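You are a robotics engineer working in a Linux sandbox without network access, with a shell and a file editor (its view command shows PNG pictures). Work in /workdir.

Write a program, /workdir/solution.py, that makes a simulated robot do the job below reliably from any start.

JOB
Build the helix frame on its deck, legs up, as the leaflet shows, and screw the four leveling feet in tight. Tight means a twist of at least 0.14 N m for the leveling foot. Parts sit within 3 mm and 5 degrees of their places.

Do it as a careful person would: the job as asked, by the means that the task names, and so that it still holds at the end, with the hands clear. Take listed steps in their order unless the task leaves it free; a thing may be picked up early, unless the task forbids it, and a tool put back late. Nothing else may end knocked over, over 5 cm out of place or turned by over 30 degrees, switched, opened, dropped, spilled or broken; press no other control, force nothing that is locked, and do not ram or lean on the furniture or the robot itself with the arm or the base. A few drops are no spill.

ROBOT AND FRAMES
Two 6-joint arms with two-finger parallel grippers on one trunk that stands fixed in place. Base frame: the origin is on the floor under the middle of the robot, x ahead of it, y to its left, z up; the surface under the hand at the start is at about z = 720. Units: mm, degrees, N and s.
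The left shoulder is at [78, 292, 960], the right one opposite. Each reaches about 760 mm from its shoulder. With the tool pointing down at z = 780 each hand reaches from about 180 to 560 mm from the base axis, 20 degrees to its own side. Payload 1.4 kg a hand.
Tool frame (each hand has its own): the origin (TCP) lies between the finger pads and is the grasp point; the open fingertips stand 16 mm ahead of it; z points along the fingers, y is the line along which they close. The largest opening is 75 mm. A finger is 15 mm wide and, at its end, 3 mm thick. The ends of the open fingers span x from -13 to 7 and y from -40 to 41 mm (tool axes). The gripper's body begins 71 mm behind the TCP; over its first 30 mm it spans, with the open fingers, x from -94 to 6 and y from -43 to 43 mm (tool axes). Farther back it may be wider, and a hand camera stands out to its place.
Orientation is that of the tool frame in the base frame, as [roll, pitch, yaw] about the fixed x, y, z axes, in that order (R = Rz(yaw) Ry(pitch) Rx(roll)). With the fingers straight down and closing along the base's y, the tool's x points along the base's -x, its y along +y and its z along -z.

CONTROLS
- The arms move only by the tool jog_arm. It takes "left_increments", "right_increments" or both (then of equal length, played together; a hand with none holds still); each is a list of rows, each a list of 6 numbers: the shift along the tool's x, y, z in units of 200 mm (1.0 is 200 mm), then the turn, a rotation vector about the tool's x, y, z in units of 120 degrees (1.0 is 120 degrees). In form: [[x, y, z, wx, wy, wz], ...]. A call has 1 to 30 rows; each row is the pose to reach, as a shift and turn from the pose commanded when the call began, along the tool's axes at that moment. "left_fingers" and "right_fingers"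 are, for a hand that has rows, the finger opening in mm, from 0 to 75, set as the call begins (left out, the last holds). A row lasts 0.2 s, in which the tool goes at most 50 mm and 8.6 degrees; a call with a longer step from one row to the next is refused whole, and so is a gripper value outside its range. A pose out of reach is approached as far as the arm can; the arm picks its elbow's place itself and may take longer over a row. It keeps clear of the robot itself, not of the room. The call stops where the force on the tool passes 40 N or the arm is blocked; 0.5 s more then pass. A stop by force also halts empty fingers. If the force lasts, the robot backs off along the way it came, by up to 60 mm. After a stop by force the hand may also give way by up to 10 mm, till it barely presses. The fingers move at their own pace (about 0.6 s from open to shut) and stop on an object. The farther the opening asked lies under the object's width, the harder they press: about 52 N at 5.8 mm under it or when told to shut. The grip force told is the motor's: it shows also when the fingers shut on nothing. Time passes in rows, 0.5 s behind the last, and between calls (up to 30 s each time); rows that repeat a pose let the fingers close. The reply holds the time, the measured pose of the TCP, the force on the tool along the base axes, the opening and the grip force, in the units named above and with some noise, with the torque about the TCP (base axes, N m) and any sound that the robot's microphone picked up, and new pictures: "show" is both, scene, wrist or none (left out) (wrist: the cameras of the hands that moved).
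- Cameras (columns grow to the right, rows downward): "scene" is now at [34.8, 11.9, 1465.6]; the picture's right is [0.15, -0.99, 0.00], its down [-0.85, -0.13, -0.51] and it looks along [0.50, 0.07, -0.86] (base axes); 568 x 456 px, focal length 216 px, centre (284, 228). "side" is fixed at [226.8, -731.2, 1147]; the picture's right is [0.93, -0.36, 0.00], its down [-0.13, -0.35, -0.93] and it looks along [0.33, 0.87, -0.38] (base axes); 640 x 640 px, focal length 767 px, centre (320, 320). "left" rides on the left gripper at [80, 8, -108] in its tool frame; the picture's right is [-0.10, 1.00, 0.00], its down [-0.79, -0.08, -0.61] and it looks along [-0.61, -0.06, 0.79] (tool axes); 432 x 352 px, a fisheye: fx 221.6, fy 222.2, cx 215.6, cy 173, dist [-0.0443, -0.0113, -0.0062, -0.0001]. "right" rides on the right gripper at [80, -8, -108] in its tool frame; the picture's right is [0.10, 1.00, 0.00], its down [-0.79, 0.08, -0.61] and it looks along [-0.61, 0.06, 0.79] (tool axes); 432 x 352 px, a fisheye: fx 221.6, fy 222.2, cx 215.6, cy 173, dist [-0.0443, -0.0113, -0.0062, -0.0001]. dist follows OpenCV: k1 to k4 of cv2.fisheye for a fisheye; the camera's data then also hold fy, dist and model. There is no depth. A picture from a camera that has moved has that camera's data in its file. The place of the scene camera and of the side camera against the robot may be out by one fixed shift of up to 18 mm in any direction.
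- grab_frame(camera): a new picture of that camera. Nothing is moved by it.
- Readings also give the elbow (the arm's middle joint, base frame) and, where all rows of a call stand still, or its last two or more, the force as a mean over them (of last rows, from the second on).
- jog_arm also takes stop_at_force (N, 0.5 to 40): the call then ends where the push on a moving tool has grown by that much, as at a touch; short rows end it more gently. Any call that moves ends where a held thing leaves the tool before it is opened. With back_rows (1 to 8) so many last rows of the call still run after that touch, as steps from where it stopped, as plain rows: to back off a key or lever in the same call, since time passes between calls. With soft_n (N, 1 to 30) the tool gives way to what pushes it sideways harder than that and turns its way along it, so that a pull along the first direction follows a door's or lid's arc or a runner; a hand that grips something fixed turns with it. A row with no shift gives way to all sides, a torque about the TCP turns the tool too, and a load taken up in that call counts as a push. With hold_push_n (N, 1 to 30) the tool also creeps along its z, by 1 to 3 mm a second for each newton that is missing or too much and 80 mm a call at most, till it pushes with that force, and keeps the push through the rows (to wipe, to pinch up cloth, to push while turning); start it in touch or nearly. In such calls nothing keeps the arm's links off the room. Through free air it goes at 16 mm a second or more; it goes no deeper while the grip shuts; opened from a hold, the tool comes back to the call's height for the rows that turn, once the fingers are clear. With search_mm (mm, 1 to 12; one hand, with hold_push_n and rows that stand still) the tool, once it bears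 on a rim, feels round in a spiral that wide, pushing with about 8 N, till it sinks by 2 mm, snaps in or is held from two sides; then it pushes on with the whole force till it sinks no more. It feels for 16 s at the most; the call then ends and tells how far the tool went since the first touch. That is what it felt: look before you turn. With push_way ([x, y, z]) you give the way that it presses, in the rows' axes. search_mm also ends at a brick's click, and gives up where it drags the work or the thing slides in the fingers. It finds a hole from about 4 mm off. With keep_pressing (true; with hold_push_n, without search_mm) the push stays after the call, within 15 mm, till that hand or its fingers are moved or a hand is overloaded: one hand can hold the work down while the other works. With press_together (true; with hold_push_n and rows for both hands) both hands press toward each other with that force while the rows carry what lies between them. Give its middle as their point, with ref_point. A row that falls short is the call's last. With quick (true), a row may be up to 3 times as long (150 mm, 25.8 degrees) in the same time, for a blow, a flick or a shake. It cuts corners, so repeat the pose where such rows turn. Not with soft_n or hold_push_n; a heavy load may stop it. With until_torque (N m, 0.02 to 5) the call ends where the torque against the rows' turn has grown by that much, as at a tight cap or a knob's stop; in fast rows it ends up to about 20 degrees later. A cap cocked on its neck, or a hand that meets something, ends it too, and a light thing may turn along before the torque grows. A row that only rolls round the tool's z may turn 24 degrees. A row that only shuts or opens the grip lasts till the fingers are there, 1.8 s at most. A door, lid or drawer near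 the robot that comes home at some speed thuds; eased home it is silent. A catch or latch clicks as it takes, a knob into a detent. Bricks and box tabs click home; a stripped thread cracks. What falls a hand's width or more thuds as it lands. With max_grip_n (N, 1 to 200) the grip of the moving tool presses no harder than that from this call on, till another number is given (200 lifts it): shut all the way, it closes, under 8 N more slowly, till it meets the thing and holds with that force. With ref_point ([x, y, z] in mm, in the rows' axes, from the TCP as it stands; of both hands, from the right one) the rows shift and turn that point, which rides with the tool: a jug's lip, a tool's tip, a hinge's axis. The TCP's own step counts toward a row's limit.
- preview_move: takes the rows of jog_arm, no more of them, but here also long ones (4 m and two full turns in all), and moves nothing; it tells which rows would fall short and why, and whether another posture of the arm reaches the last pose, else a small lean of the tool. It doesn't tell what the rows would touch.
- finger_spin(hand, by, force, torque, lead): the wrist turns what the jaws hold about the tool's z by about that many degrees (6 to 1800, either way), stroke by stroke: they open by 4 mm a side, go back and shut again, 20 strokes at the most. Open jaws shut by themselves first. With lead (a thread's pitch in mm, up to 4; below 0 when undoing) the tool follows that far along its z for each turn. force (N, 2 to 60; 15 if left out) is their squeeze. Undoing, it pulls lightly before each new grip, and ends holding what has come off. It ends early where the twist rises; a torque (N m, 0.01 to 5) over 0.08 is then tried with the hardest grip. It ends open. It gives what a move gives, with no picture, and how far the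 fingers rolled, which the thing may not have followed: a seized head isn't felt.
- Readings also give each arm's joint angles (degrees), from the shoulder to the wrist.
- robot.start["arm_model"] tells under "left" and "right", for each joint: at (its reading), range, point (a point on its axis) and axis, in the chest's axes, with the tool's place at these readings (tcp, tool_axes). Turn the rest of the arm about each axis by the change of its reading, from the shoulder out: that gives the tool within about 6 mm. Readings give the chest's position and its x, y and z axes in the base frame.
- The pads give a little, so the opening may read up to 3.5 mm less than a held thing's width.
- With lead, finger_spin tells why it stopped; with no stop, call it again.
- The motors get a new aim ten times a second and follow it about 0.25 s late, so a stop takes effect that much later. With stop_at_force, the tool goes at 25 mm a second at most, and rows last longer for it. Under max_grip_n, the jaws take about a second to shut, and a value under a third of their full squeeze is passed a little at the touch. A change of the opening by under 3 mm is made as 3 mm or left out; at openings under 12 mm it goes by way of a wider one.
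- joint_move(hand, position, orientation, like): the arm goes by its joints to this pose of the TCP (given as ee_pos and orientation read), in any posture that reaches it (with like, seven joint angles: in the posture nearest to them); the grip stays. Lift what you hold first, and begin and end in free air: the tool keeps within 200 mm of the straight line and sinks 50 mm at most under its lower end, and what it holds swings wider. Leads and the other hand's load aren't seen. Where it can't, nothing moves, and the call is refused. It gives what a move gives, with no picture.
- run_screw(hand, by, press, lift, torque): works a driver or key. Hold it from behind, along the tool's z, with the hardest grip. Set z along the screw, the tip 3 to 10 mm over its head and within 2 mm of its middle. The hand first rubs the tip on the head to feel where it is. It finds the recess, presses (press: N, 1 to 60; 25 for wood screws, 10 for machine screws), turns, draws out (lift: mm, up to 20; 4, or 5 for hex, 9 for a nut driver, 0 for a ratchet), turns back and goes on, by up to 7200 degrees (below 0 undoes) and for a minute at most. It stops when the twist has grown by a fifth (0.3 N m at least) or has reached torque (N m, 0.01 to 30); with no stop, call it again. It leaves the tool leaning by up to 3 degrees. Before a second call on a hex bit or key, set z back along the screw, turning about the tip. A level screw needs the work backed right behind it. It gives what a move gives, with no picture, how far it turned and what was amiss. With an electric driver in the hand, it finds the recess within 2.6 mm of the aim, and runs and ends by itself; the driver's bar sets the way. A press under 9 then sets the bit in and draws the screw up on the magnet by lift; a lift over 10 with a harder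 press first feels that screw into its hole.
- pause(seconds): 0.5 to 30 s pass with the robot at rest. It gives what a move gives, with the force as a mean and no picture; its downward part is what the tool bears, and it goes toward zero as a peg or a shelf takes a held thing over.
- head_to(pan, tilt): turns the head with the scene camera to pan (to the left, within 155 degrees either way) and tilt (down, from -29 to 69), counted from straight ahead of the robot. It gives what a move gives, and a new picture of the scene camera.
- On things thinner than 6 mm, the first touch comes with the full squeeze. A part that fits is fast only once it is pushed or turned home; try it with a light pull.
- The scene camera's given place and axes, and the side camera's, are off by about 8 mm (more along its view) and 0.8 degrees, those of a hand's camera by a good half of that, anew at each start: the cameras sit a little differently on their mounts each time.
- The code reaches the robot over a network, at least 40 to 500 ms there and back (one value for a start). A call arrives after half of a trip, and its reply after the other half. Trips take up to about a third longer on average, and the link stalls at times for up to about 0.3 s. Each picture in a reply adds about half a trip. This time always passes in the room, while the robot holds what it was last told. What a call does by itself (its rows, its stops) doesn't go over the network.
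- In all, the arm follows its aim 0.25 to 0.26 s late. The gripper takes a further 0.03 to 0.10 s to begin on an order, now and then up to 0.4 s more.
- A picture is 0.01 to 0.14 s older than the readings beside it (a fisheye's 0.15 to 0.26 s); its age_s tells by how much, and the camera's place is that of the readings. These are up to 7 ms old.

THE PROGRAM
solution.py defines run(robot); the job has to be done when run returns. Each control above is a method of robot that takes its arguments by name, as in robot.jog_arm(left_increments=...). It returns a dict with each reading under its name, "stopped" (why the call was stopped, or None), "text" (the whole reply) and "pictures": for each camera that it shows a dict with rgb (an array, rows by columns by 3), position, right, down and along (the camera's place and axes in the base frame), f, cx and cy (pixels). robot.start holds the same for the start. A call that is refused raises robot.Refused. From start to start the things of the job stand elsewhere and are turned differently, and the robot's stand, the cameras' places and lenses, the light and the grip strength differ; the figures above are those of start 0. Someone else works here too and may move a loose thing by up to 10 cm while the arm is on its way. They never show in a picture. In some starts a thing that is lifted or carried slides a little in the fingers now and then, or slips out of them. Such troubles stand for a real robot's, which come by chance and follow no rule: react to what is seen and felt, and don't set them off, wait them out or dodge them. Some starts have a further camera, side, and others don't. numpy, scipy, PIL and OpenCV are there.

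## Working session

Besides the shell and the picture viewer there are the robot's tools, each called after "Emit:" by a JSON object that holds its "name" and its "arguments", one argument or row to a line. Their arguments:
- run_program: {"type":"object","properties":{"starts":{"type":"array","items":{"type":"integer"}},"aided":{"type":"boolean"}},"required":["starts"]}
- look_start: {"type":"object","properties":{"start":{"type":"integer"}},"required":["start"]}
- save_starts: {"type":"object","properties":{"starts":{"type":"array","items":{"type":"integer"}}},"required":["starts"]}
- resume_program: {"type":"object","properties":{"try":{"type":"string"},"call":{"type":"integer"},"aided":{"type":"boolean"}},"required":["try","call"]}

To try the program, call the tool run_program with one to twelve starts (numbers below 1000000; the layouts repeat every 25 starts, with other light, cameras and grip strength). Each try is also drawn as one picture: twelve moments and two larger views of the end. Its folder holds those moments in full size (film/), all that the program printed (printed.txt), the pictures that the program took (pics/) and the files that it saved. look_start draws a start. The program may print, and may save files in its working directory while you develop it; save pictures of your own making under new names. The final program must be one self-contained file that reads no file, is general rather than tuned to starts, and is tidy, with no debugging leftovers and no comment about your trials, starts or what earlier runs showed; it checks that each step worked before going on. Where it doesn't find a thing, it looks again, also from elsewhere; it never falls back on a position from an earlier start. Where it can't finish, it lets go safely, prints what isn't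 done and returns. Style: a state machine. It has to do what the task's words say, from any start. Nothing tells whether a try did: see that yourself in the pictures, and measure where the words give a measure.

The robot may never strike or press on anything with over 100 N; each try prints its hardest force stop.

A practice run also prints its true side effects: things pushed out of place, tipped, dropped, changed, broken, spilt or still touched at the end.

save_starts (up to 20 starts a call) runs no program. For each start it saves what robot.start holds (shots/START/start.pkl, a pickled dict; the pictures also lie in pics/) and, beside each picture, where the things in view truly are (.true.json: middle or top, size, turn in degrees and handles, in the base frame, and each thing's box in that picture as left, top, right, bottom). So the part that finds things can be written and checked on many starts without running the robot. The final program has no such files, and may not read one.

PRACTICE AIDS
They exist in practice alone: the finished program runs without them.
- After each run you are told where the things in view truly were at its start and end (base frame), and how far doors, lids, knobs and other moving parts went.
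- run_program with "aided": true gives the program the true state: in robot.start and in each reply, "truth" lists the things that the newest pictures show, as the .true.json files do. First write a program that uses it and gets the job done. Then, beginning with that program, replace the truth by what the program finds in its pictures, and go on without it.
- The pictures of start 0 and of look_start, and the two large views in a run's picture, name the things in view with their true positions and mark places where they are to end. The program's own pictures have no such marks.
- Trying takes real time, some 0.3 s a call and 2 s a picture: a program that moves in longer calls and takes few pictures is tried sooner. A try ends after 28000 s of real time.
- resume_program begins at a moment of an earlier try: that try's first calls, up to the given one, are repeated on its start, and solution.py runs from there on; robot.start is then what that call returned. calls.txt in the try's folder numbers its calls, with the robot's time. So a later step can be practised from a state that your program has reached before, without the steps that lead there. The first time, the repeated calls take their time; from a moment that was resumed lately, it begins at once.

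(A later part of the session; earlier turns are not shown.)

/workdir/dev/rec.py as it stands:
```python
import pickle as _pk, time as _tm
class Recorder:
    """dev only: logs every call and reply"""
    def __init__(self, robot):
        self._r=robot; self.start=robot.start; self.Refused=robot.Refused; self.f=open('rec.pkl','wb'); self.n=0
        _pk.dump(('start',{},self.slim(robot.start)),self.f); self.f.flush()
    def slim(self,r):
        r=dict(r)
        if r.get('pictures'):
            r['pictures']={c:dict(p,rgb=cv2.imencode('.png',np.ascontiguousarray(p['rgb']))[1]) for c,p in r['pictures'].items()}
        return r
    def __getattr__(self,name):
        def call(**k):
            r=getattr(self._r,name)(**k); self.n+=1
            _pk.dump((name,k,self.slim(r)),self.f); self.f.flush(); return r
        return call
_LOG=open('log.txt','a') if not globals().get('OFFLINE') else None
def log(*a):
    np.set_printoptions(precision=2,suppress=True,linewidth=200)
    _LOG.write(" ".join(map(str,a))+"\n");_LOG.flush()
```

```bash
cd /workdir/dev; ls; wc -l src/*.py spy.py mock.py rec.py rp.py; cat mk.sh build.py
```

```text
aims.py
build.py
cam0.py
camdata.pkl
devlib.py
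dims.py
e1.py
e2.py
e3.py
e4.py
e5.py
e6.py
exp1.py
exp2.py
exp20.py
exp3.py
exp4.py
exp5.py
exp6.py
exp7.py
exp8.py
exp9.py
expbase.py
fb.pkl
fb.py
fb2.py
fb2_0.pkl
fb2_1.pkl
fb3.py
feet_fit.pkl
hb.pkl
hb.py
hb2.py
kin.py
kin0.py
mk.sh
mock.py
mounts.pkl
pc.py
pv.py
rec.py
replay.py
rp.py
spy.py
src
src_016
sub.py
t1.py
t10.py
t11.py
t12.py
t13.py
t14.py
t15.py
t16.py
t17.py
t18.py
t19.py
t2.py
t20.py
t21.py
t22.py
t23.py
t24.py
t25.py
t26.py
t27.py
t28.py
t29.py
t3.py
t30.py
t31.py
t32.py
t4.py
t5.py
t6.py
t7.py
t8.py
t9.py
tf.py
v1.py
   121 src/10_geom.py
   112 src/20_shape.py
   141 src/25_parts.py
   248 src/30_view.py
    86 src/40_kin.py
   251 src/50_world.py
    70 src/55_survey.py
   138 src/60_arm.py
    37 src/62_relief.py
   150 src/63_feet.py
    17 src/64_wood.py
   344 src/65_plan.py
    49 src/70_screw.py
   691 src/90_job.py
   109 spy.py
   101 mock.py
    20 rec.py
    61 rp.py
  2746 total
cd /workdir/dev; MAIN=1 python3 build.py rec.py spy.py "$@"
import sys,glob,os
skip=('90',) if len(sys.argv)>1 and not os.environ.get('MAIN') else ()
parts=[open(f).read().strip('\n') for f in sorted(glob.glob('/workdir/dev/src/*.py')) if os.path.basename(f)[:2] not in skip]
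parts+=[open(f).read().strip('\n') for f in sys.argv[1:]]
open('/workdir/solution.py','w').write('\n\n\n'.join(parts)+'\n')
compile(open('/workdir/solution.py').read(),'solution.py','exec')
```

```bash
cd /workdir/dev; cat src/90_job.py
```

```text
# ---------------------------------------------------------------- the job

PARKS = {"left": [down((270, 310, 980)), down((230, 385, 1080))], "right": [down((270, -390, 980)), down((230, -470, 1080))]}
IN_BERTH = {"long joist": (3, 0.6, 0.3, 0.5, 0.1, 0.3), "cross joist": (3, 0.6, 0.3, 0.5, 0.1, 0.3),
            "leg": (1.5, 1.5, 0.3, 1, 1, 1.5)}
IN_SEAT = {"long joist": (0.3, 0.3, 0.2, 0.3, 0.1, 0.1), "cross joist": (0.3, 0.3, 0.2, 0.3, 0.1, 0.1),
           "leg": (0.8, 0.8, 0.3, 0.6, 0.6, 1)}
ASTRAY = (3, 3, 6, 2, 2, 2)
BEARINGS = {"long joist": [(-60, 0, -47), (60, 0, -47)], "cross joist": [(-105, 0, -40), (105, 0, -40)],
            "leg": [(0, 0, -LEG_HEIGHT)], "foot": [(0, 0, -HEAD / 2 - STUD)]}
PROBES = np.array([(x, y, 0) for x in np.arange(-5, 5.1, 0.5) for y in np.arange(-5, 5.1, 0.5)])
PATIENCE = 18  # setbacks with one part after which the job is given up


def ledges(name, seat):
    """The heights over its seat at which a part may catch on its way down, with the offset that gets it past each."""
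    outward = np.sign(KINDS[name].seats[seat][:3, 3]) * (1, 1, 0)
    if name == "long joist":
        return [(32, 3.5 * outward)] * bool(outward.any()) + [(7, 0 * outward)]
    if name == "cross joist":
        return [(40, 0.7 * outward), (32, 0.7 * outward), (20, 0 * outward)]
    if name == "leg":
        return [(40, -2.5 * outward), (32, 1.0 * outward)]
    return [(7, 0 * outward)]


def change(before, after):
    """The greater of the shift in mm and the turn in degrees between two poses."""
    return max(map(norm, gap(before, after).reshape(2, 3)))


class Setback(Exception):
    """Something went wrong; the job goes on with the given state."""

    def __init__(self, trouble, state):
        super().__init__(trouble)
        self.state = state


class Job:
    """A state machine: each state is a method that returns the next one, or raises a Setback."""

    def __init__(self, robot):
        self.robot, self.world = robot, World(robot.start)
        self.planner = Planner(self.world)
        self.arms = {hand: Arm(robot, self.world, hand) for hand in HANDS}
        self.part = self.route = self.turner = None
        self.eyes = []  # the hands whose cameras are on the work
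        self.blanks = []  # poses at which something only looked like a missing part
        self.tries = self.pulls = 0
        self.world.items = [
            Item("deck", DECK, "deck", np.eye(4)), Item("rack", JOIST_RACK, "joist rack", np.eye(4)),
            Item("rack", LEG_RACK, "leg rack", np.eye(4)), *(Item("leg", LEG, "leg rack", berth) for berth in LEG_BERTHS),
            *(Item(name, KINDS[name].shape, "joist rack", berth) for name, berth in JOIST_BERTHS),
            *(Item("foot", FOOT, "leg rack", shift(0, 60, 15), lost=True) for _ in POCKETS)]

    def run(self):
        state, ends = self.begin, iter((self.give_up, self.finish))
        while state:
            try:
                state = state()
            except Exception as trouble:
                print(trouble)
                self.tries += 1
                state = getattr(trouble, "state", self.recover) if self.tries < PATIENCE else next(ends, self.report)

    # ------------------------------------------------------------ moving and holding

    def travel(self, hand, goal, opening=None, show=False):
        arm = self.arms[hand]
        stops = [stop + arm.droop for stop in self.planner.way(hand, goal, opening or arm.opening)]
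        stopped = arm.play([*np.repeat(stops, 2, axis=0), stops[-1]], fingers=opening, show=show)["stopped"]
        self.check_grip(hand)
        if stopped:
            raise Setback(f"the {hand} arm met something on its way", self.recover)
        if not arm.sure:
            arm.jump(stops[-1])

    def park(self, hand, rival=None):
        """Takes a hand aside, to where it leaves room for the other hand at the pose rival."""
        rival = self.world.tool(other(hand)) if rival is None else rival
        goal = max(PARKS[hand], key=lambda pose: min(self.world.gaps(hand, pose, rival).min(), APART + 20))
        if change(self.arms[hand].tool, goal) > 30:
            self.travel(hand, goal)

    def approach(self, hand, goal, opening=None):
        self.park(other(hand), goal)
        self.travel(hand, goal, opening, True)
        self.eyes = [hand]

    def clasp(self, hand, grasp):
        """Shuts the fingers on the part, and tells whether they hold it."""
        arm, part, kind = self.arms[hand], self.part, KINDS[self.part.kind]
        arm.grip(0, max_grip_n=45 if part.kind == "foot" else 200)
        if not (-3.5 < arm.opening - kind.widths[grasp] < 2.5 if kind.widths[grasp] else arm.opening > 5):
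            return False
        self.world.attach(part, hand)
        off = inv(kind.grasps[grasp]) @ inv(part.pose)
        part.pose = inv(kind.grasps[grasp] @ twist(np.r_[off[:3, 3], rotvec(off[:3, :3])] * (1, 0, 1, 0, 1, 0)))
        part.seat, part.width, part.failures = None, arm.opening, collections.Counter()
        return True

    def check_grip(self, hand):
        part = self.world.held(hand)
        if part and abs(self.arms[hand].opening - part.width) > 3.5:
            self.lose(part)
            raise Setback(f"the {part.kind} has slipped out of the fingers", self.recover)

    def leave(self, part):
        """Notes that a part now lies loose where it is thought to be."""
        place = self.world.pose(part)
        self.world.attach(part, min(BASES, key=lambda base: norm(gap(self.world.frame(base), place)[:3])))
        part.seat, part.shunned, part.failures = None, 0.0, collections.Counter()

    def lose(self, part):
        self.leave(part)
        part.lost, part.searches = True, 0

    def put(self, pose):
        """Lowers the held part to a pose, lets go and draws back."""
        part = self.part
        arm = self.arms[part.parent]
        arm.settle(pose @ inv(part.pose), 4)
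        arm.grip(part.width + 14)
        self.leave(part)
        arm.slide(shift(z=KINDS[part.kind].lift) @ arm.tool)

    def leg_in(self, seat):
        return next(leg for leg in self.world.parts("leg") if leg.seat == seat)

    def seat_pose(self, part, place):
        """Where a part is to be, in the deck's frame."""
        pose = KINDS[part.kind].places[place] @ part.like
        if part.kind == "foot":
            pose[:2, 3] = self.leg_in(place).pose[:2, 3]
        return pose

    def misfit(self, part, seat):
        """How far the points on which a part bears are from their places, along the deck's axes."""
        pose = inv(self.world.frame("deck")) @ self.world.pose(part)
        return carry(pose, BEARINGS[part.kind]) - carry(self.seat_pose(part, seat), BEARINGS[part.kind])

    def is_seated(self, part):
        return part.seat is not None and (part.turned > 0 or abs(self.misfit(part, part.seat)).max() < 4)

    # ------------------------------------------------------------ looking

    def view(self, camera):
        pictures = (self.arms[camera].reply.pop("pictures", None) if camera in HANDS else None) or {}
        return self.world.view({"pictures": pictures} if camera in pictures else self.robot.grab_frame(camera=camera), camera)

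    def look(self, hands, free=None, wide=False):
        views = [self.view(hand) for hand in hands]
        fit = self.world.measure(views, free, wide)
        return self.world.accept(fit if fit.sound or wide else self.world.measure(views, free, True))

    def look_at(self, point, far, views=(), hand=None):
        """Looks at a point from another side than these views do."""
        hand = hand or HANDS[int(point[1] < 60)]
        earlier = lengthen(np.array([-EZ, *(view.pose[:3, 3] - point for view in views)]))

        def favour(sights):
            return 0.25 * np.degrees(np.arccos((sights @ earlier.T).max(1).clip(0.77, 1)))

        self.park(other(hand))
        goal = self.planner.vantage(hand, point, far, favour, [self.world.tool(other(hand))])
        self.approach(hand, self.arms[hand].tool if goal is None else goal, None if self.world.held(hand) else 75)
        return self.look([hand], wide=True)

    def watch(self):
        """Has the free hand look from the side at the part that the other is about to lower."""
        part, kind = self.part, KINDS[self.part.kind]
        tool, hand = self.arms[part.parent].tool, other(part.parent)
        point = carry(self.world.pose(part), part.shape.skin.mean(0)) - kind.lift / 2 * EZ
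        goal = self.planner.vantage(hand, point, 190 if part.kind == "foot" else 260, lambda sights: 16 * abs(sights @ tool[:3, 1]),
                                    [tool, shift(z=-kind.lift) @ tool, shift(z=-kind.lift / 2) @ tool])
        if goal is not None:
            self.travel(hand, goal, 75, True)
            self.eyes += [hand] * bool(self.look([hand], wide=True).sound)

    def refit(self, part, tight, loose, starts=()):
        """Looks at a part, and takes it to be off by more than tight only where that fits clearly better."""
        world, views, before = self.world, [self.view(hand) for hand in self.eyes], part.pose
        fit = world.measure(views, {part: tight})
        for count, part.pose in enumerate([before, *starts]):
            if not fit.sound or fit.share[part] < 0.6 or count == 0 and len(views) > 1:
                rival = world.measure(views, {part: loose}, True)
                if rival.sound and (not fit.sound or rival.amount[part] > 1.04 * fit.amount[part] + 4):
                    fit = rival
        part.pose = before
        return world.accept(fit)

    def move(self, part, pose):
        """Gives a part a new pose; a foot keeps its turn about its own axis."""
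        if part.kind == "foot":
            pose = rigid(aligned(self.world.pose(part), pose[:3, 2])[:3, :3], pose[:3, 3])
        part.pose = inv(self.world.frame(part.parent)) @ pose

    def refit_foot(self, foot, views, *doubts):
        """Fits a foot with each of these doubts of place and axis, and tells whether it is there."""
        best = None, 0.45
        for spread, swing in doubts:
            found = fit_known_foot(views, self.world.pose(foot), spread, swing)
            if found[1] > best[1] + 0.1:
                best = found
        if best[0] is not None:
            self.move(foot, best[0])
        return best[0] is not None

    def sight(self, part):
        """Looks at a part that stands or lies free, and tells whether it is still there."""
        if part.kind == "foot":
            fit = self.look(self.eyes)
        else:
            fit = self.refit(part, (IN_BERTH if part.seat is None else IN_SEAT)[part.kind], ASTRAY)
        if not fit.sound:
            raise Setback("things are not where they were", self.survey)
        if part.kind == "foot":
            return self.refit_foot(part, fit.views, (1.0, 1.0), (2.5, 3.0 * len(fit.views)))
        return fit.share[part] > 0.45

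    def check_hold(self, thorough):
        """Measures how the part lies in the fingers. Returns the fit, and whether the part was seen."""
        part = self.part
        if part.kind == "foot":
            fit = self.look(self.eyes, {self.leg_in(self.route.stop): IN_SEAT["leg"]})
            return fit, self.refit_foot(part, fit.views, *[(1.0, 2.5), (4.0, 12.0)][:1 + thorough])
        across = abs(part.pose[1, :3])
        slid = np.r_[(0.4 if part.kind == "leg" else 1, 0.4, 0.8) * (1 - across), 0.5 * across]
        if thorough:
            fit = self.refit(part, 0.25 + slid, 0.25 + 8 * slid, [turn(y=pivot) @ part.pose for pivot in (12, -12, 25, -25)])
        else:
            fit = self.look(self.eyes, {part: 0.25 + slid})
        return fit, fit.share[part] > 0.4

    def check_work(self, thorough):
        """Measures how the part lies in the fingers, and where the deck is."""
        if not self.check_hold(thorough)[0].sound:
            raise Setback("the deck is not where it was", self.survey)

    def sweep(self, centre, radius):
        """Views that show each spot of the table round a point from several sides."""
        relief = self.planner.relief()
        spots = SPOTS - relief.above(SPOTS)[:, None] * EZ
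        spots = spots[(np.linalg.norm((spots - centre)[:, :2], axis=1) < radius) & (spots[:, 2] < TABLE + 60)
                      & (spots[:, 0] > self.planner.edge) & (spots[:, 0] < 720) & (abs(spots[:, 1]) < 640)]
        nearness = np.exp(-distance.cdist(spots, spots, "sqeuclidean") / 2 / 70 ** 2)
        wanted, views = np.full(len(spots), 3), []
        while len(views) < radius / 40 and wanted.sum() > 0.15 * len(spots):
            at = (nearness @ wanted ** 2).argmax()
            views += self.look_at(spots[at] + 12 * EZ, 270, views).views
            view, eye = views[-1], views[-1].pose[:3, 3]
            seen = view.clear(view.pixels(spots), view.open) & relief.shows(eye, spots) & (np.linalg.norm(spots - eye, axis=1) < 380)
            wanted = np.maximum(wanted - (seen | (nearness[at] > 0.7)), 0)
        return views

    def examine(self, part, pose):
        """Takes three close looks, and tells whether the part lies near this pose."""
        views = []
        for _ in range(3):
            views += self.look_at(carry(pose, part.shape.skin.mean(0)), 170 if part.kind == "foot" else 240, views).views
        if part.kind != "foot":
            pose, score = fit_wood(self.world, part, views, pose, ASTRAY)
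        elif part.seat is None:
            pose, score = fit_lying_foot(views, self.planner.relief([part]), pose[:3, 3], (10, 5, 2.5))
        else:
            pose, score = fit_known_foot(views, pose, 3.0, 8.0)
        if score > LIKELY:
            self.move(part, pose)
        return score > LIKELY

    def find(self, name):
        """Looks over the table, more widely each time, round where a missing part was last thought to be."""
        world = self.world
        missing = [part for part in world.parts(name) if part.lost]
        first = min(missing, key=lambda part: part.searches)
        centre, radius = carry(world.pose(first), first.shape.skin.mean(0)), min(190 + 80 * first.searches, 430)
        for part in missing:
            part.searches += norm(gap(world.pose(part), world.pose(first))[:3]) < 100
        views, relief, doubtful = self.sweep(centre, radius), self.planner.relief(), 0
        found = find_feet(views, relief, centre, radius) if name == "foot" else find_wood(world, first, views, relief, centre, radius)
        for pose, score in found:
            rivals = [world.pose(foot) for foot in world.parts("foot") if not foot.lost] + self.blanks * bool(score < SURE)
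            if not missing or score < POSSIBLE or doubtful > 3 or any(norm(gap(pose, rival)[:2]) < 22 for rival in rivals):
                continue
            part = min(missing, key=lambda part: norm(gap(world.pose(part), pose)[:3]))
            if score > SURE:
                self.move(part, pose)
            elif not self.examine(part, pose):
                self.blanks, doubtful = self.blanks + [pose], doubtful + 1
< truncated lines 291-381 >
...ide=True).sound:
            raise Setback("the deck is not where it was pulled to", self.survey)
        return self.draw_deck

    def choose(self):
        """Decides what comes next, in the leaflet's order."""
        world = self.world
        self.tries += 0.25
        name = next((name for name in KINDS if world.free_seats(name)), None)
        if name is None or self.tries > PATIENCE:
            return self.give_up if name else self.finish
        parts, seats = [part for part in world.parts(name) if not part.done], world.free_seats(name)
        missing, known = [part for part in parts if part.lost], [part for part in parts if not part.lost]
        for self.part in known:
            if not self.part.sure:
                return self.study
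            if self.is_seated(self.part) and self.part.seat == self.part.target:
                return self.screw if name == "foot" else self.tick
        begun = [part for part in known if part.target in seats
                 and (name != "foot" or part.parent in HANDS or part.seat is not None)]
        route = None
        if begun:
            route = self.planner.next_route(begun[:1], [begun[0].target])
        elif known and all(part.searches > 1 for part in missing):
            route = self.planner.next_route(known, seats)
        if route:
            self.route, self.part, route.part.target = route, route.part, route.seat
            return self.carry_on if route.part.parent in HANDS else self.take
        if any(part.searches < 5 for part in missing):
            self.part = missing[0]
            return self.search
        for part in known:
            part.sure = False
        self.tries += 4
        raise Setback(f"no {name} can be taken", self.survey)

    def take(self):
        world, route, part = self.world, self.route, self.part
        arm, kind = self.arms[route.hand], KINDS[part.kind]

        def goal():
            return world.pose(part) @ kind.grasps[route.grasp]

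        planned = goal()
        self.approach(arm.hand, shift(z=kind.lift) @ planned, kind.openings[route.grasp])
        if not self.sight(part) or change(planned, goal()) > 9:
            raise self.miss(f"the {part.kind} lies otherwise than thought")
        arm.settle(goal(), show=True)
        self.look(self.eyes, {} if part.kind == "foot" else {part: np.array(IN_BERTH[part.kind]) / 2})
        off = norm(gap(arm.tool, goal())[:3])
        if off > 1.8 and arm.reach(goal(), 2.5, 2) > 4.5 or not self.clasp(arm.hand, route.grasp):
            arm.grip(kind.openings[route.grasp])
            arm.slide(shift(z=kind.lift) @ arm.tool)
            raise self.miss(f"the fingers missed the {part.kind}")
        arm.slide(shift(z=kind.lift) @ arm.tool, 6)
        self.check_grip(arm.hand)
        return self.carry_on if route.stop is None else self.choose

    def miss(self, trouble):
        """The setback of a failed take: the part is to be looked at again, and taken in another way."""
        part, grasps = self.part, KINDS[self.part.kind].grasps
        unlike = np.linalg.norm((grasps - grasps[self.route.grasp]) * (2, 2, 2, 0.04), axis=(1, 2))
        part.sure, part.shunned = False, part.shunned + 6 * np.exp(-unlike ** 2 / 2)
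        return Setback(trouble, self.choose)

    def carry_on(self):
        return self.lay_down if self.route.stop is None else self.hand_over if self.route.passed else self.bring

    def lay_down(self):
        """Lays the held part down in an open spot."""
        part, pose = self.part, self.planner.clearing(self.part)
        self.approach(part.parent, shift(z=KINDS[part.kind].lift) @ pose @ inv(part.pose))
        self.look(self.eyes)
        self.put(pose)
        part.sure = False
        return self.choose

    def hand_over(self):
        """Passes the held part to the other hand."""
        world, part, kind = self.world, self.part, KINDS[self.part.kind]
        giver, taker = self.arms[part.parent], self.arms[other(part.parent)]
        meeting, grasp = self.planner.meeting(part, self.route.stop)
        part.failures[True] += 1
        if meeting is None:
            raise Setback(f"the {part.kind} can't be handed over", self.choose)

        def goal(back):
            return world.pose(part) @ kind.grasps[grasp] @ shift(z=-back)

        def break_off(trouble):
            taker.slide(taker.tool @ shift(z=-STAND_OFF - carry(inv(goal(0)), taker.tool[:3, 3])[2]))
            self.check_grip(giver.hand)
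            return Setback(trouble, self.choose)

        self.park(taker.hand, meeting)
        self.travel(giver.hand, meeting)
        giver.settle(meeting)
        self.check_grip(giver.hand)
        planned, opening = goal(0), kind.openings[grasp] + 6
        self.travel(taker.hand, goal(STAND_OFF), opening, True)
        self.eyes = [taker.hand] + [giver.hand] * (part.kind != "foot")
        for back, doubt in ((28, 2.5), (0, 1.0)):
            world.loosen((taker.hand, "play"), doubt * np.array([1, 1, 1, 0.2, 0.2, 0.2]))
            if not self.check_hold(True)[1] or change(planned, goal(0)) > 20 or world.room(taker.hand, goal(0)) < 0:
                raise break_off(f"the other hand doesn't see the {part.kind} where it should be")
            taker.reach(goal(back), 2.5, 2, show=back > 0)
        if not self.clasp(taker.hand, grasp):
            taker.grip(opening)
            raise break_off(f"the other hand missed the {part.kind}")
        giver.grip(giver.opening + PARTING + 1)
        giver.slide(giver.tool @ shift(z=-STAND_OFF))
        self.check_grip(taker.hand)
        self.park(giver.hand)
        return self.choose

    def bring(self):
        """Carries the part to just over its stop, and measures how it lies in the fingers."""
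        part, kind, stop = self.part, KINDS[self.part.kind], self.route.stop
        part.like, before = kind.turns[self.planner.puts_held(part, stop, self.planner.relief()).argmax()], part.pose
        self.approach(part.parent, self.over_seat(np.zeros(3), kind.lift))
        self.watch()
        self.check_work(True)
        if change(before, part.pose) > 6:
            raise Setback(f"the {part.kind} has slid in the fingers", self.choose)
        if stop < len(kind.seats):
            return self.seat
        self.put(shift(z=-1.5) @ self.world.frame("deck") @ self.seat_pose(part, stop))
        return self.choose

    def seat(self):
        """Lowers the part, feeling its way past each ledge on which it may catch."""
        part = self.part
        arm, steps = self.arms[part.parent], ledges(part.kind, self.route.stop)
        arm.reach(self.over_seat(steps[0][1], steps[0][0] + 10), 2.5, 2, show=True)
        self.check_work(False)
        home = all(self.pass_ledge(level, offset) for level, offset in steps)
        if home:
            self.shake(arm.line(self.over_seat(np.zeros(3), -6), 2.5))
        self.world.loosen("deck", (1.5, 1.5, 0.4))
        self.check_hold(part.kind == "foot")
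        if home and self.height() < max(3.5, 0.4 * steps[-1][0]):
            return self.let_go
        arm.slide(shift(z=KINDS[part.kind].lift - self.height()) @ arm.tool, 4)
        self.check_grip(arm.hand)
        part.failures[False] += 1
        raise Setback(f"the {part.kind} didn't go home", self.choose)

    def over_seat(self, offset, height, yaw=0.0):
        """The tool's pose at which the held part is this far beside and above its stop."""
        place = shift(*offset + height * EZ) @ self.seat_pose(self.part, self.route.stop) @ turn(z=yaw)
        return self.world.frame("deck") @ place @ inv(self.part.pose)

    def height(self):
        return self.misfit(self.part, self.route.stop)[:, 2].max()

    def shake(self, poses):
        arm = self.arms[self.part.parent]
        poses = poses + poses[-1:] * (len(poses) % 2)
        arm.play(arm.shaken(poses + poses[-1:], [1.6] * len(poses) + [0]))
        self.check_grip(arm.hand)

    def pass_ledge(self, level, offset):
        """Goes down past a ledge: straight, then rubbing in a spiral or hopping to where the opening is likeliest."""
        part, seat = self.part, self.route.stop
        arm = self.arms[part.parent]
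        if self.height() > level + 12:
            arm.reach(self.over_seat(offset, level + 9), 2.5, 2, show=True)
            self.look([arm.hand])
        if self.height() > level - 4:
            self.shake([self.over_seat(offset, h) for h in np.arange(min(self.height(), level + 5), level - 8.1, -1.1)])
        chances = np.exp(-(PROBES ** 2).sum(1) / 6)
        aim = bias = np.zeros(3)
        for attempt in range(8):
            top = self.height()
            if top < level - 3.5:
                return True
            if attempt % 3 == 0 and part.kind != "foot":
                turns = zip(np.linspace(2, 5, 23), np.arange(23) * 0.8 + attempt)
                self.shake([self.over_seat(offset + radius * np.array([math.cos(a), math.sin(a), 0]), top - 3.5, 0.6 * math.sin(2.3 * a))
                            for radius, a in turns] + [self.over_seat(offset, h) for h in np.linspace(top - 4, level - 8, 5)])
                continue
            landed = self.misfit(part, seat).mean(0) * (1, 1, 0) - offset
            chances = chances * (1 - 0.7 * np.exp(-((PROBES - landed) ** 2).sum(1) / 2.5))
            bias, aim = np.clip(bias + 0.3 * (aim - landed), -3, 3), PROBES[chances.argmax()]
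            arm.settle(self.over_seat(offset + aim + bias, top + 5), show=attempt % 3 == 1)
            if attempt % 3 == 1:
                self.world.loosen("deck", (1.5, 1.5, 0.4))
                self.check_work(False)
            self.shake([self.over_seat(offset + aim + bias, h) for h in np.arange(top + 4, level - 7.1, -1.1)])
        return self.height() < level - 3.5

    def let_go(self):
        """Opens the fingers, draws back and checks that the part stands in its seat."""
        part, kind, seat = self.part, KINDS[self.part.kind], self.route.stop
        arm = self.arms[part.parent]
        arm.relax()
        arm.grip(part.width + 16)
        self.leave(part)
        part.parent, part.pose, part.seat, part.shape, part.sure = "deck", self.seat_pose(part, seat), seat, kind.shape, False
        arm.slide(shift(z=kind.lift) @ arm.tool, show=True)
        self.world.loosen("deck", (1, 1, 0.3))
        part.sure = self.sight(part) and self.is_seated(part)
        return self.choose

    def tick(self):
        part = self.part
        if part.kind.endswith("joist"):
            part.pose = self.seat_pose(part, part.seat)
        part.done, self.tries = True, 0
        print(f"{part.kind} {part.seat + 1} is in place")
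        return self.choose

    # ------------------------------------------------------------ screwing

    def screw(self):
        """Brings a hand over a foot that stands in its leg."""
        foot = self.part
        foot.pose = self.seat_pose(foot, foot.seat)
        hand, tilt, yaws = self.planner.stroke(foot)
        if hand is None:
            raise Setback("no hand can turn the foot", self.survey)
        self.turner = Turner(self.arms[hand], foot, self.leg_in(foot.seat), tilt, yaws)
        self.approach(hand, self.turner.tool(40), 50)
        if not self.look(self.eyes, {self.turner.leg: IN_SEAT["leg"]}).sound:
            raise Setback("the deck is not where it was", self.survey)
        self.arms[hand].settle(self.turner.tool(6))
        return self.spin

    def regrip(self, yaw, force):
        turner, arm = self.turner, self.turner.arm
        turner.go_back(yaw)
        self.world.loosen("deck", (1, 1, 0.3))
        self.look(self.eyes, {turner.leg: np.array(IN_SEAT["leg"]) / 2})
        if norm(gap(arm.tool, turner.tool())[:3]) > 2:
            arm.reach(turner.tool(), 2, 2)
        arm.grip(0, max_grip_n=force)
        self.wind(0)

    def wind(self, by):
        turner = self.turner
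        if by:
            turner.turn(by)
        if not turner.grips:
            turner.release()
            turner.arm.slide(shift(z=45) @ turner.arm.tool)
            self.world.loosen("deck", (4, 4, 1))
            turner.foot.sure = False
            raise Setback("the fingers are off the foot", self.choose)

    def spin(self):
        """One stroke with a light grip, which slips when the foot is snug; near the thread's end in small steps."""
        turner, foot, snug = self.turner, self.part, False
        if foot.turned > 2.5 * TURNS:
            raise Setback("the foot doesn't get tight", self.give_up)
        self.regrip(turner.yaws[0], 15)
        while turner.yaw > turner.yaws[-1] + 6 and not snug:
            by = min(np.clip(TURNS - 100 - foot.turned, 12, 120), turner.yaw - turner.yaws[-1])
            self.wind(by)
            snug = turner.strain > 0.11 + 0.003 * turner.tilt
            turner.idling += [turner.twist] * bool(not snug and foot.turned < TURNS - 60)
        turner.release()
        return self.tighten if snug or foot.turned > TURNS + 60 else self.spin

    def tighten(self):
        """Turns on with a hard grip, in steps that the wrist's give takes up, till the twist is ample."""
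        turner, foot, felt = self.turner, self.part, 0.0
        self.regrip(turner.yaws[len(turner.yaws) // 4], 55)
        last, floor = max(turner.yaw - 40, turner.yaws[-1]), 0.15 + 0.002 * turner.tilt
        while turner.yaw > last and felt < 0.45:
            self.wind(2.5)
            felt = felt + turner.strain - floor if turner.strain > floor else 0.0
        turner.release()
        if felt < 0.45:
            return self.spin
        turner.arm.slide(shift(z=45) @ turner.arm.tool, show=True)
        foot.pose = shift(z=-THREAD) @ self.seat_pose(foot, foot.seat)
        self.world.loosen("deck", (3, 3, 1))
        if not (self.sight(foot) and foot.turned > TURNS - 150):
            if not self.examine(foot, self.world.pose(foot)):
                foot.sure = False
                raise Setback("the foot is not in its leg", self.choose)
            if self.misfit(foot, foot.seat)[0, 2] > 2.0 - THREAD:
                raise Setback("the foot is stiff, but not down", self.screw)
        return self.tick

    # ------------------------------------------------------------ mishaps and the end

    def recover(self):
        """Lifts the hands clear and looks everything over again."""
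        for hand, arm in self.arms.items():
            if arm.tool[2, 3] < 930:
                arm.slide(shift(z=50) @ arm.tool, fingers=None if self.world.held(hand) else max(arm.opening, 30))
        return self.survey

    def give_up(self):
        if any(self.world.held(hand) for hand in HANDS):
            self.lay_down()
        return self.finish

    def finish(self):
        for hand in HANDS:
            self.park(hand)
        return self.report

    def report(self):
        undone = ", ".join(f"{len(seats)} x {name}" for name in KINDS if (seats := self.world.free_seats(name)))
        print(f"not done: {undone}" if undone else "the frame is built and its feet are tight")


def run(robot):
    Job(robot).run()
```

```bash
cd /workdir/dev; sed -n 285,385p src/90_job.py
```

```text
                continue
            part = min(missing, key=lambda part: norm(gap(world.pose(part), pose)[:3]))
            if score > SURE:
                self.move(part, pose)
            elif not self.examine(part, pose):
                self.blanks, doubtful = self.blanks + [pose], doubtful + 1
                continue
            part.lost, part.sure = False, True
            missing.remove(part)

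    # ------------------------------------------------------------ finding things

    def begin(self):
        for hand, arm in self.arms.items():
            arm.jump(self.world.readings(hand, PARKS[hand][0]))
        return self.survey

    def survey(self):
        """Finds the deck and both racks, first from the head and then from each hand."""
        world, planner = self.world, self.planner
        for hand in HANDS:
            self.park(hand)
        view = self.view("scene")
        for base in BASES:
            items = [item for item in world.items if item.parent == base and not item.lost and item.kind != "foot"]
            pose, score = locate(view, base, items)
            if score < 0.3 and planner.edge is None:
                raise Setback(f"the {base} is not in sight", self.turn_head)
            if base == "deck" and abs(wrap(yaw_of(pose) - yaw_of(world.frame(base)))) > 90:
                pose = pose @ turn(z=180)
            world.place(base, pose if score > 0.3 else world.frame(base), (14, 14, 2))
        world.accept(world.measure([view]))
        if planner.edge is None:
            planner.edge = table_edge(view, world.frame("deck"))
        planner.fences = fences(world.frame("deck"), world.frame("joist rack")) if not self.pulls else planner.fences
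        for hand, base, offset in (("left", "deck", (-40, 110, 20)), ("left", "joist rack", (-40, -60, 40)),
                                   ("right", "deck", (-40, -130, 20))):
            if not self.look_at(world.frame(base)[:3, 3] + offset, 300, hand=hand).sound:
                raise Setback(f"the {hand} hand doesn't see the {base} where the head does", self.turn_head)
        return self.choose if self.part else self.take_stock

    def turn_head(self):
        pan, tilt = self.robot.start["head pan, tilt"]
        side = (-1) ** int(self.tries)
        self.world.read(self.robot.head_to(pan=pan + 12 * side, tilt=min(tilt + 5 * side, 68)))
        return self.survey

    def take_stock(self):
        if any(foot.lost for foot in self.world.parts("foot")):
            self.find("foot")
        return self.draw_deck

    def search(self):
        self.find(self.part.kind)
        return self.choose

    def study(self):
        """Makes sure of a part whose pose is in doubt."""
        part = self.part
        part.sure = self.examine(part, self.world.pose(part))
        if not part.sure:
            self.lose(part)
            raise Setback(f"the {part.kind} is not where it was", self.choose)
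        return self.choose

    # ------------------------------------------------------------ building

    def draw_deck(self):
        """Pulls the deck by one of its brackets to where the arms reach all of it."""
        world, planner = self.world, self.planner
        way, relief = planner.pull(), planner.relief()
        if norm(way) < 25 + 10 * self.pulls or self.pulls > 2:
            return self.choose
        grasps = np.array([down((i * x, j * y, 38), yaw + flip, tilt) for i in (1, -1) for j in (1, -1)
                           for x, y, yaw in ((101, 89, 90), (119, 71, 0)) for flip in (0, 180) for tilt in range(-20, 41, 10)])
        tools, beyond = world.frame("deck") @ grasps, way + np.clip(way / 2, -5, 5)
        scores = {hand: np.minimum(planner.ease(hand, tools, 28, relief, 50), world.room(hand, shift(*beyond) @ tools))
                  - 0.02 * tools[:, 0, 3] + 8 * -tools[:, 2, 2] for hand in HANDS}
        hand = max(HANDS, key=lambda side: scores[side].max())
        arm, grasp = self.arms[hand], grasps[scores[hand].argmax()]
        self.approach(hand, shift(z=50) @ world.frame("deck") @ grasp, 28)
        if not self.look([hand], wide=True).sound:
            raise Setback("the deck is not where it was", self.survey)
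        self.pulls += 1
        arm.settle(world.frame("deck") @ grasp)
        arm.grip(0, max_grip_n=200)
        if abs(arm.opening - JOIST_WIDTH) < 3:
            start, hold = arm.tool, inv(arm.tool) @ world.frame("deck")
            lever = (start[:3, 3] - world.frame("deck")[:3, 3])[1]
            aside = shift(y=beyond[1]) @ start
            line = arm.line(aside, 4) + arm.line(nudge(start, np.r_[beyond, 0, 0, -0.022 * lever]), 5, aside)
            arm.play(arm.shaken(line, 1.0))
            arm.relax()
            world.place("deck", arm.tool @ hold, (5, 5, 1.5))
        arm.grip(28)
        arm.slide(shift(z=70) @ arm.tool, show=True)
        if not self.look([hand], wide=True).sound:
            raise Setback("the deck is not where it was pulled to", self.survey)
        return self.draw_deck

    def choose(self):
```

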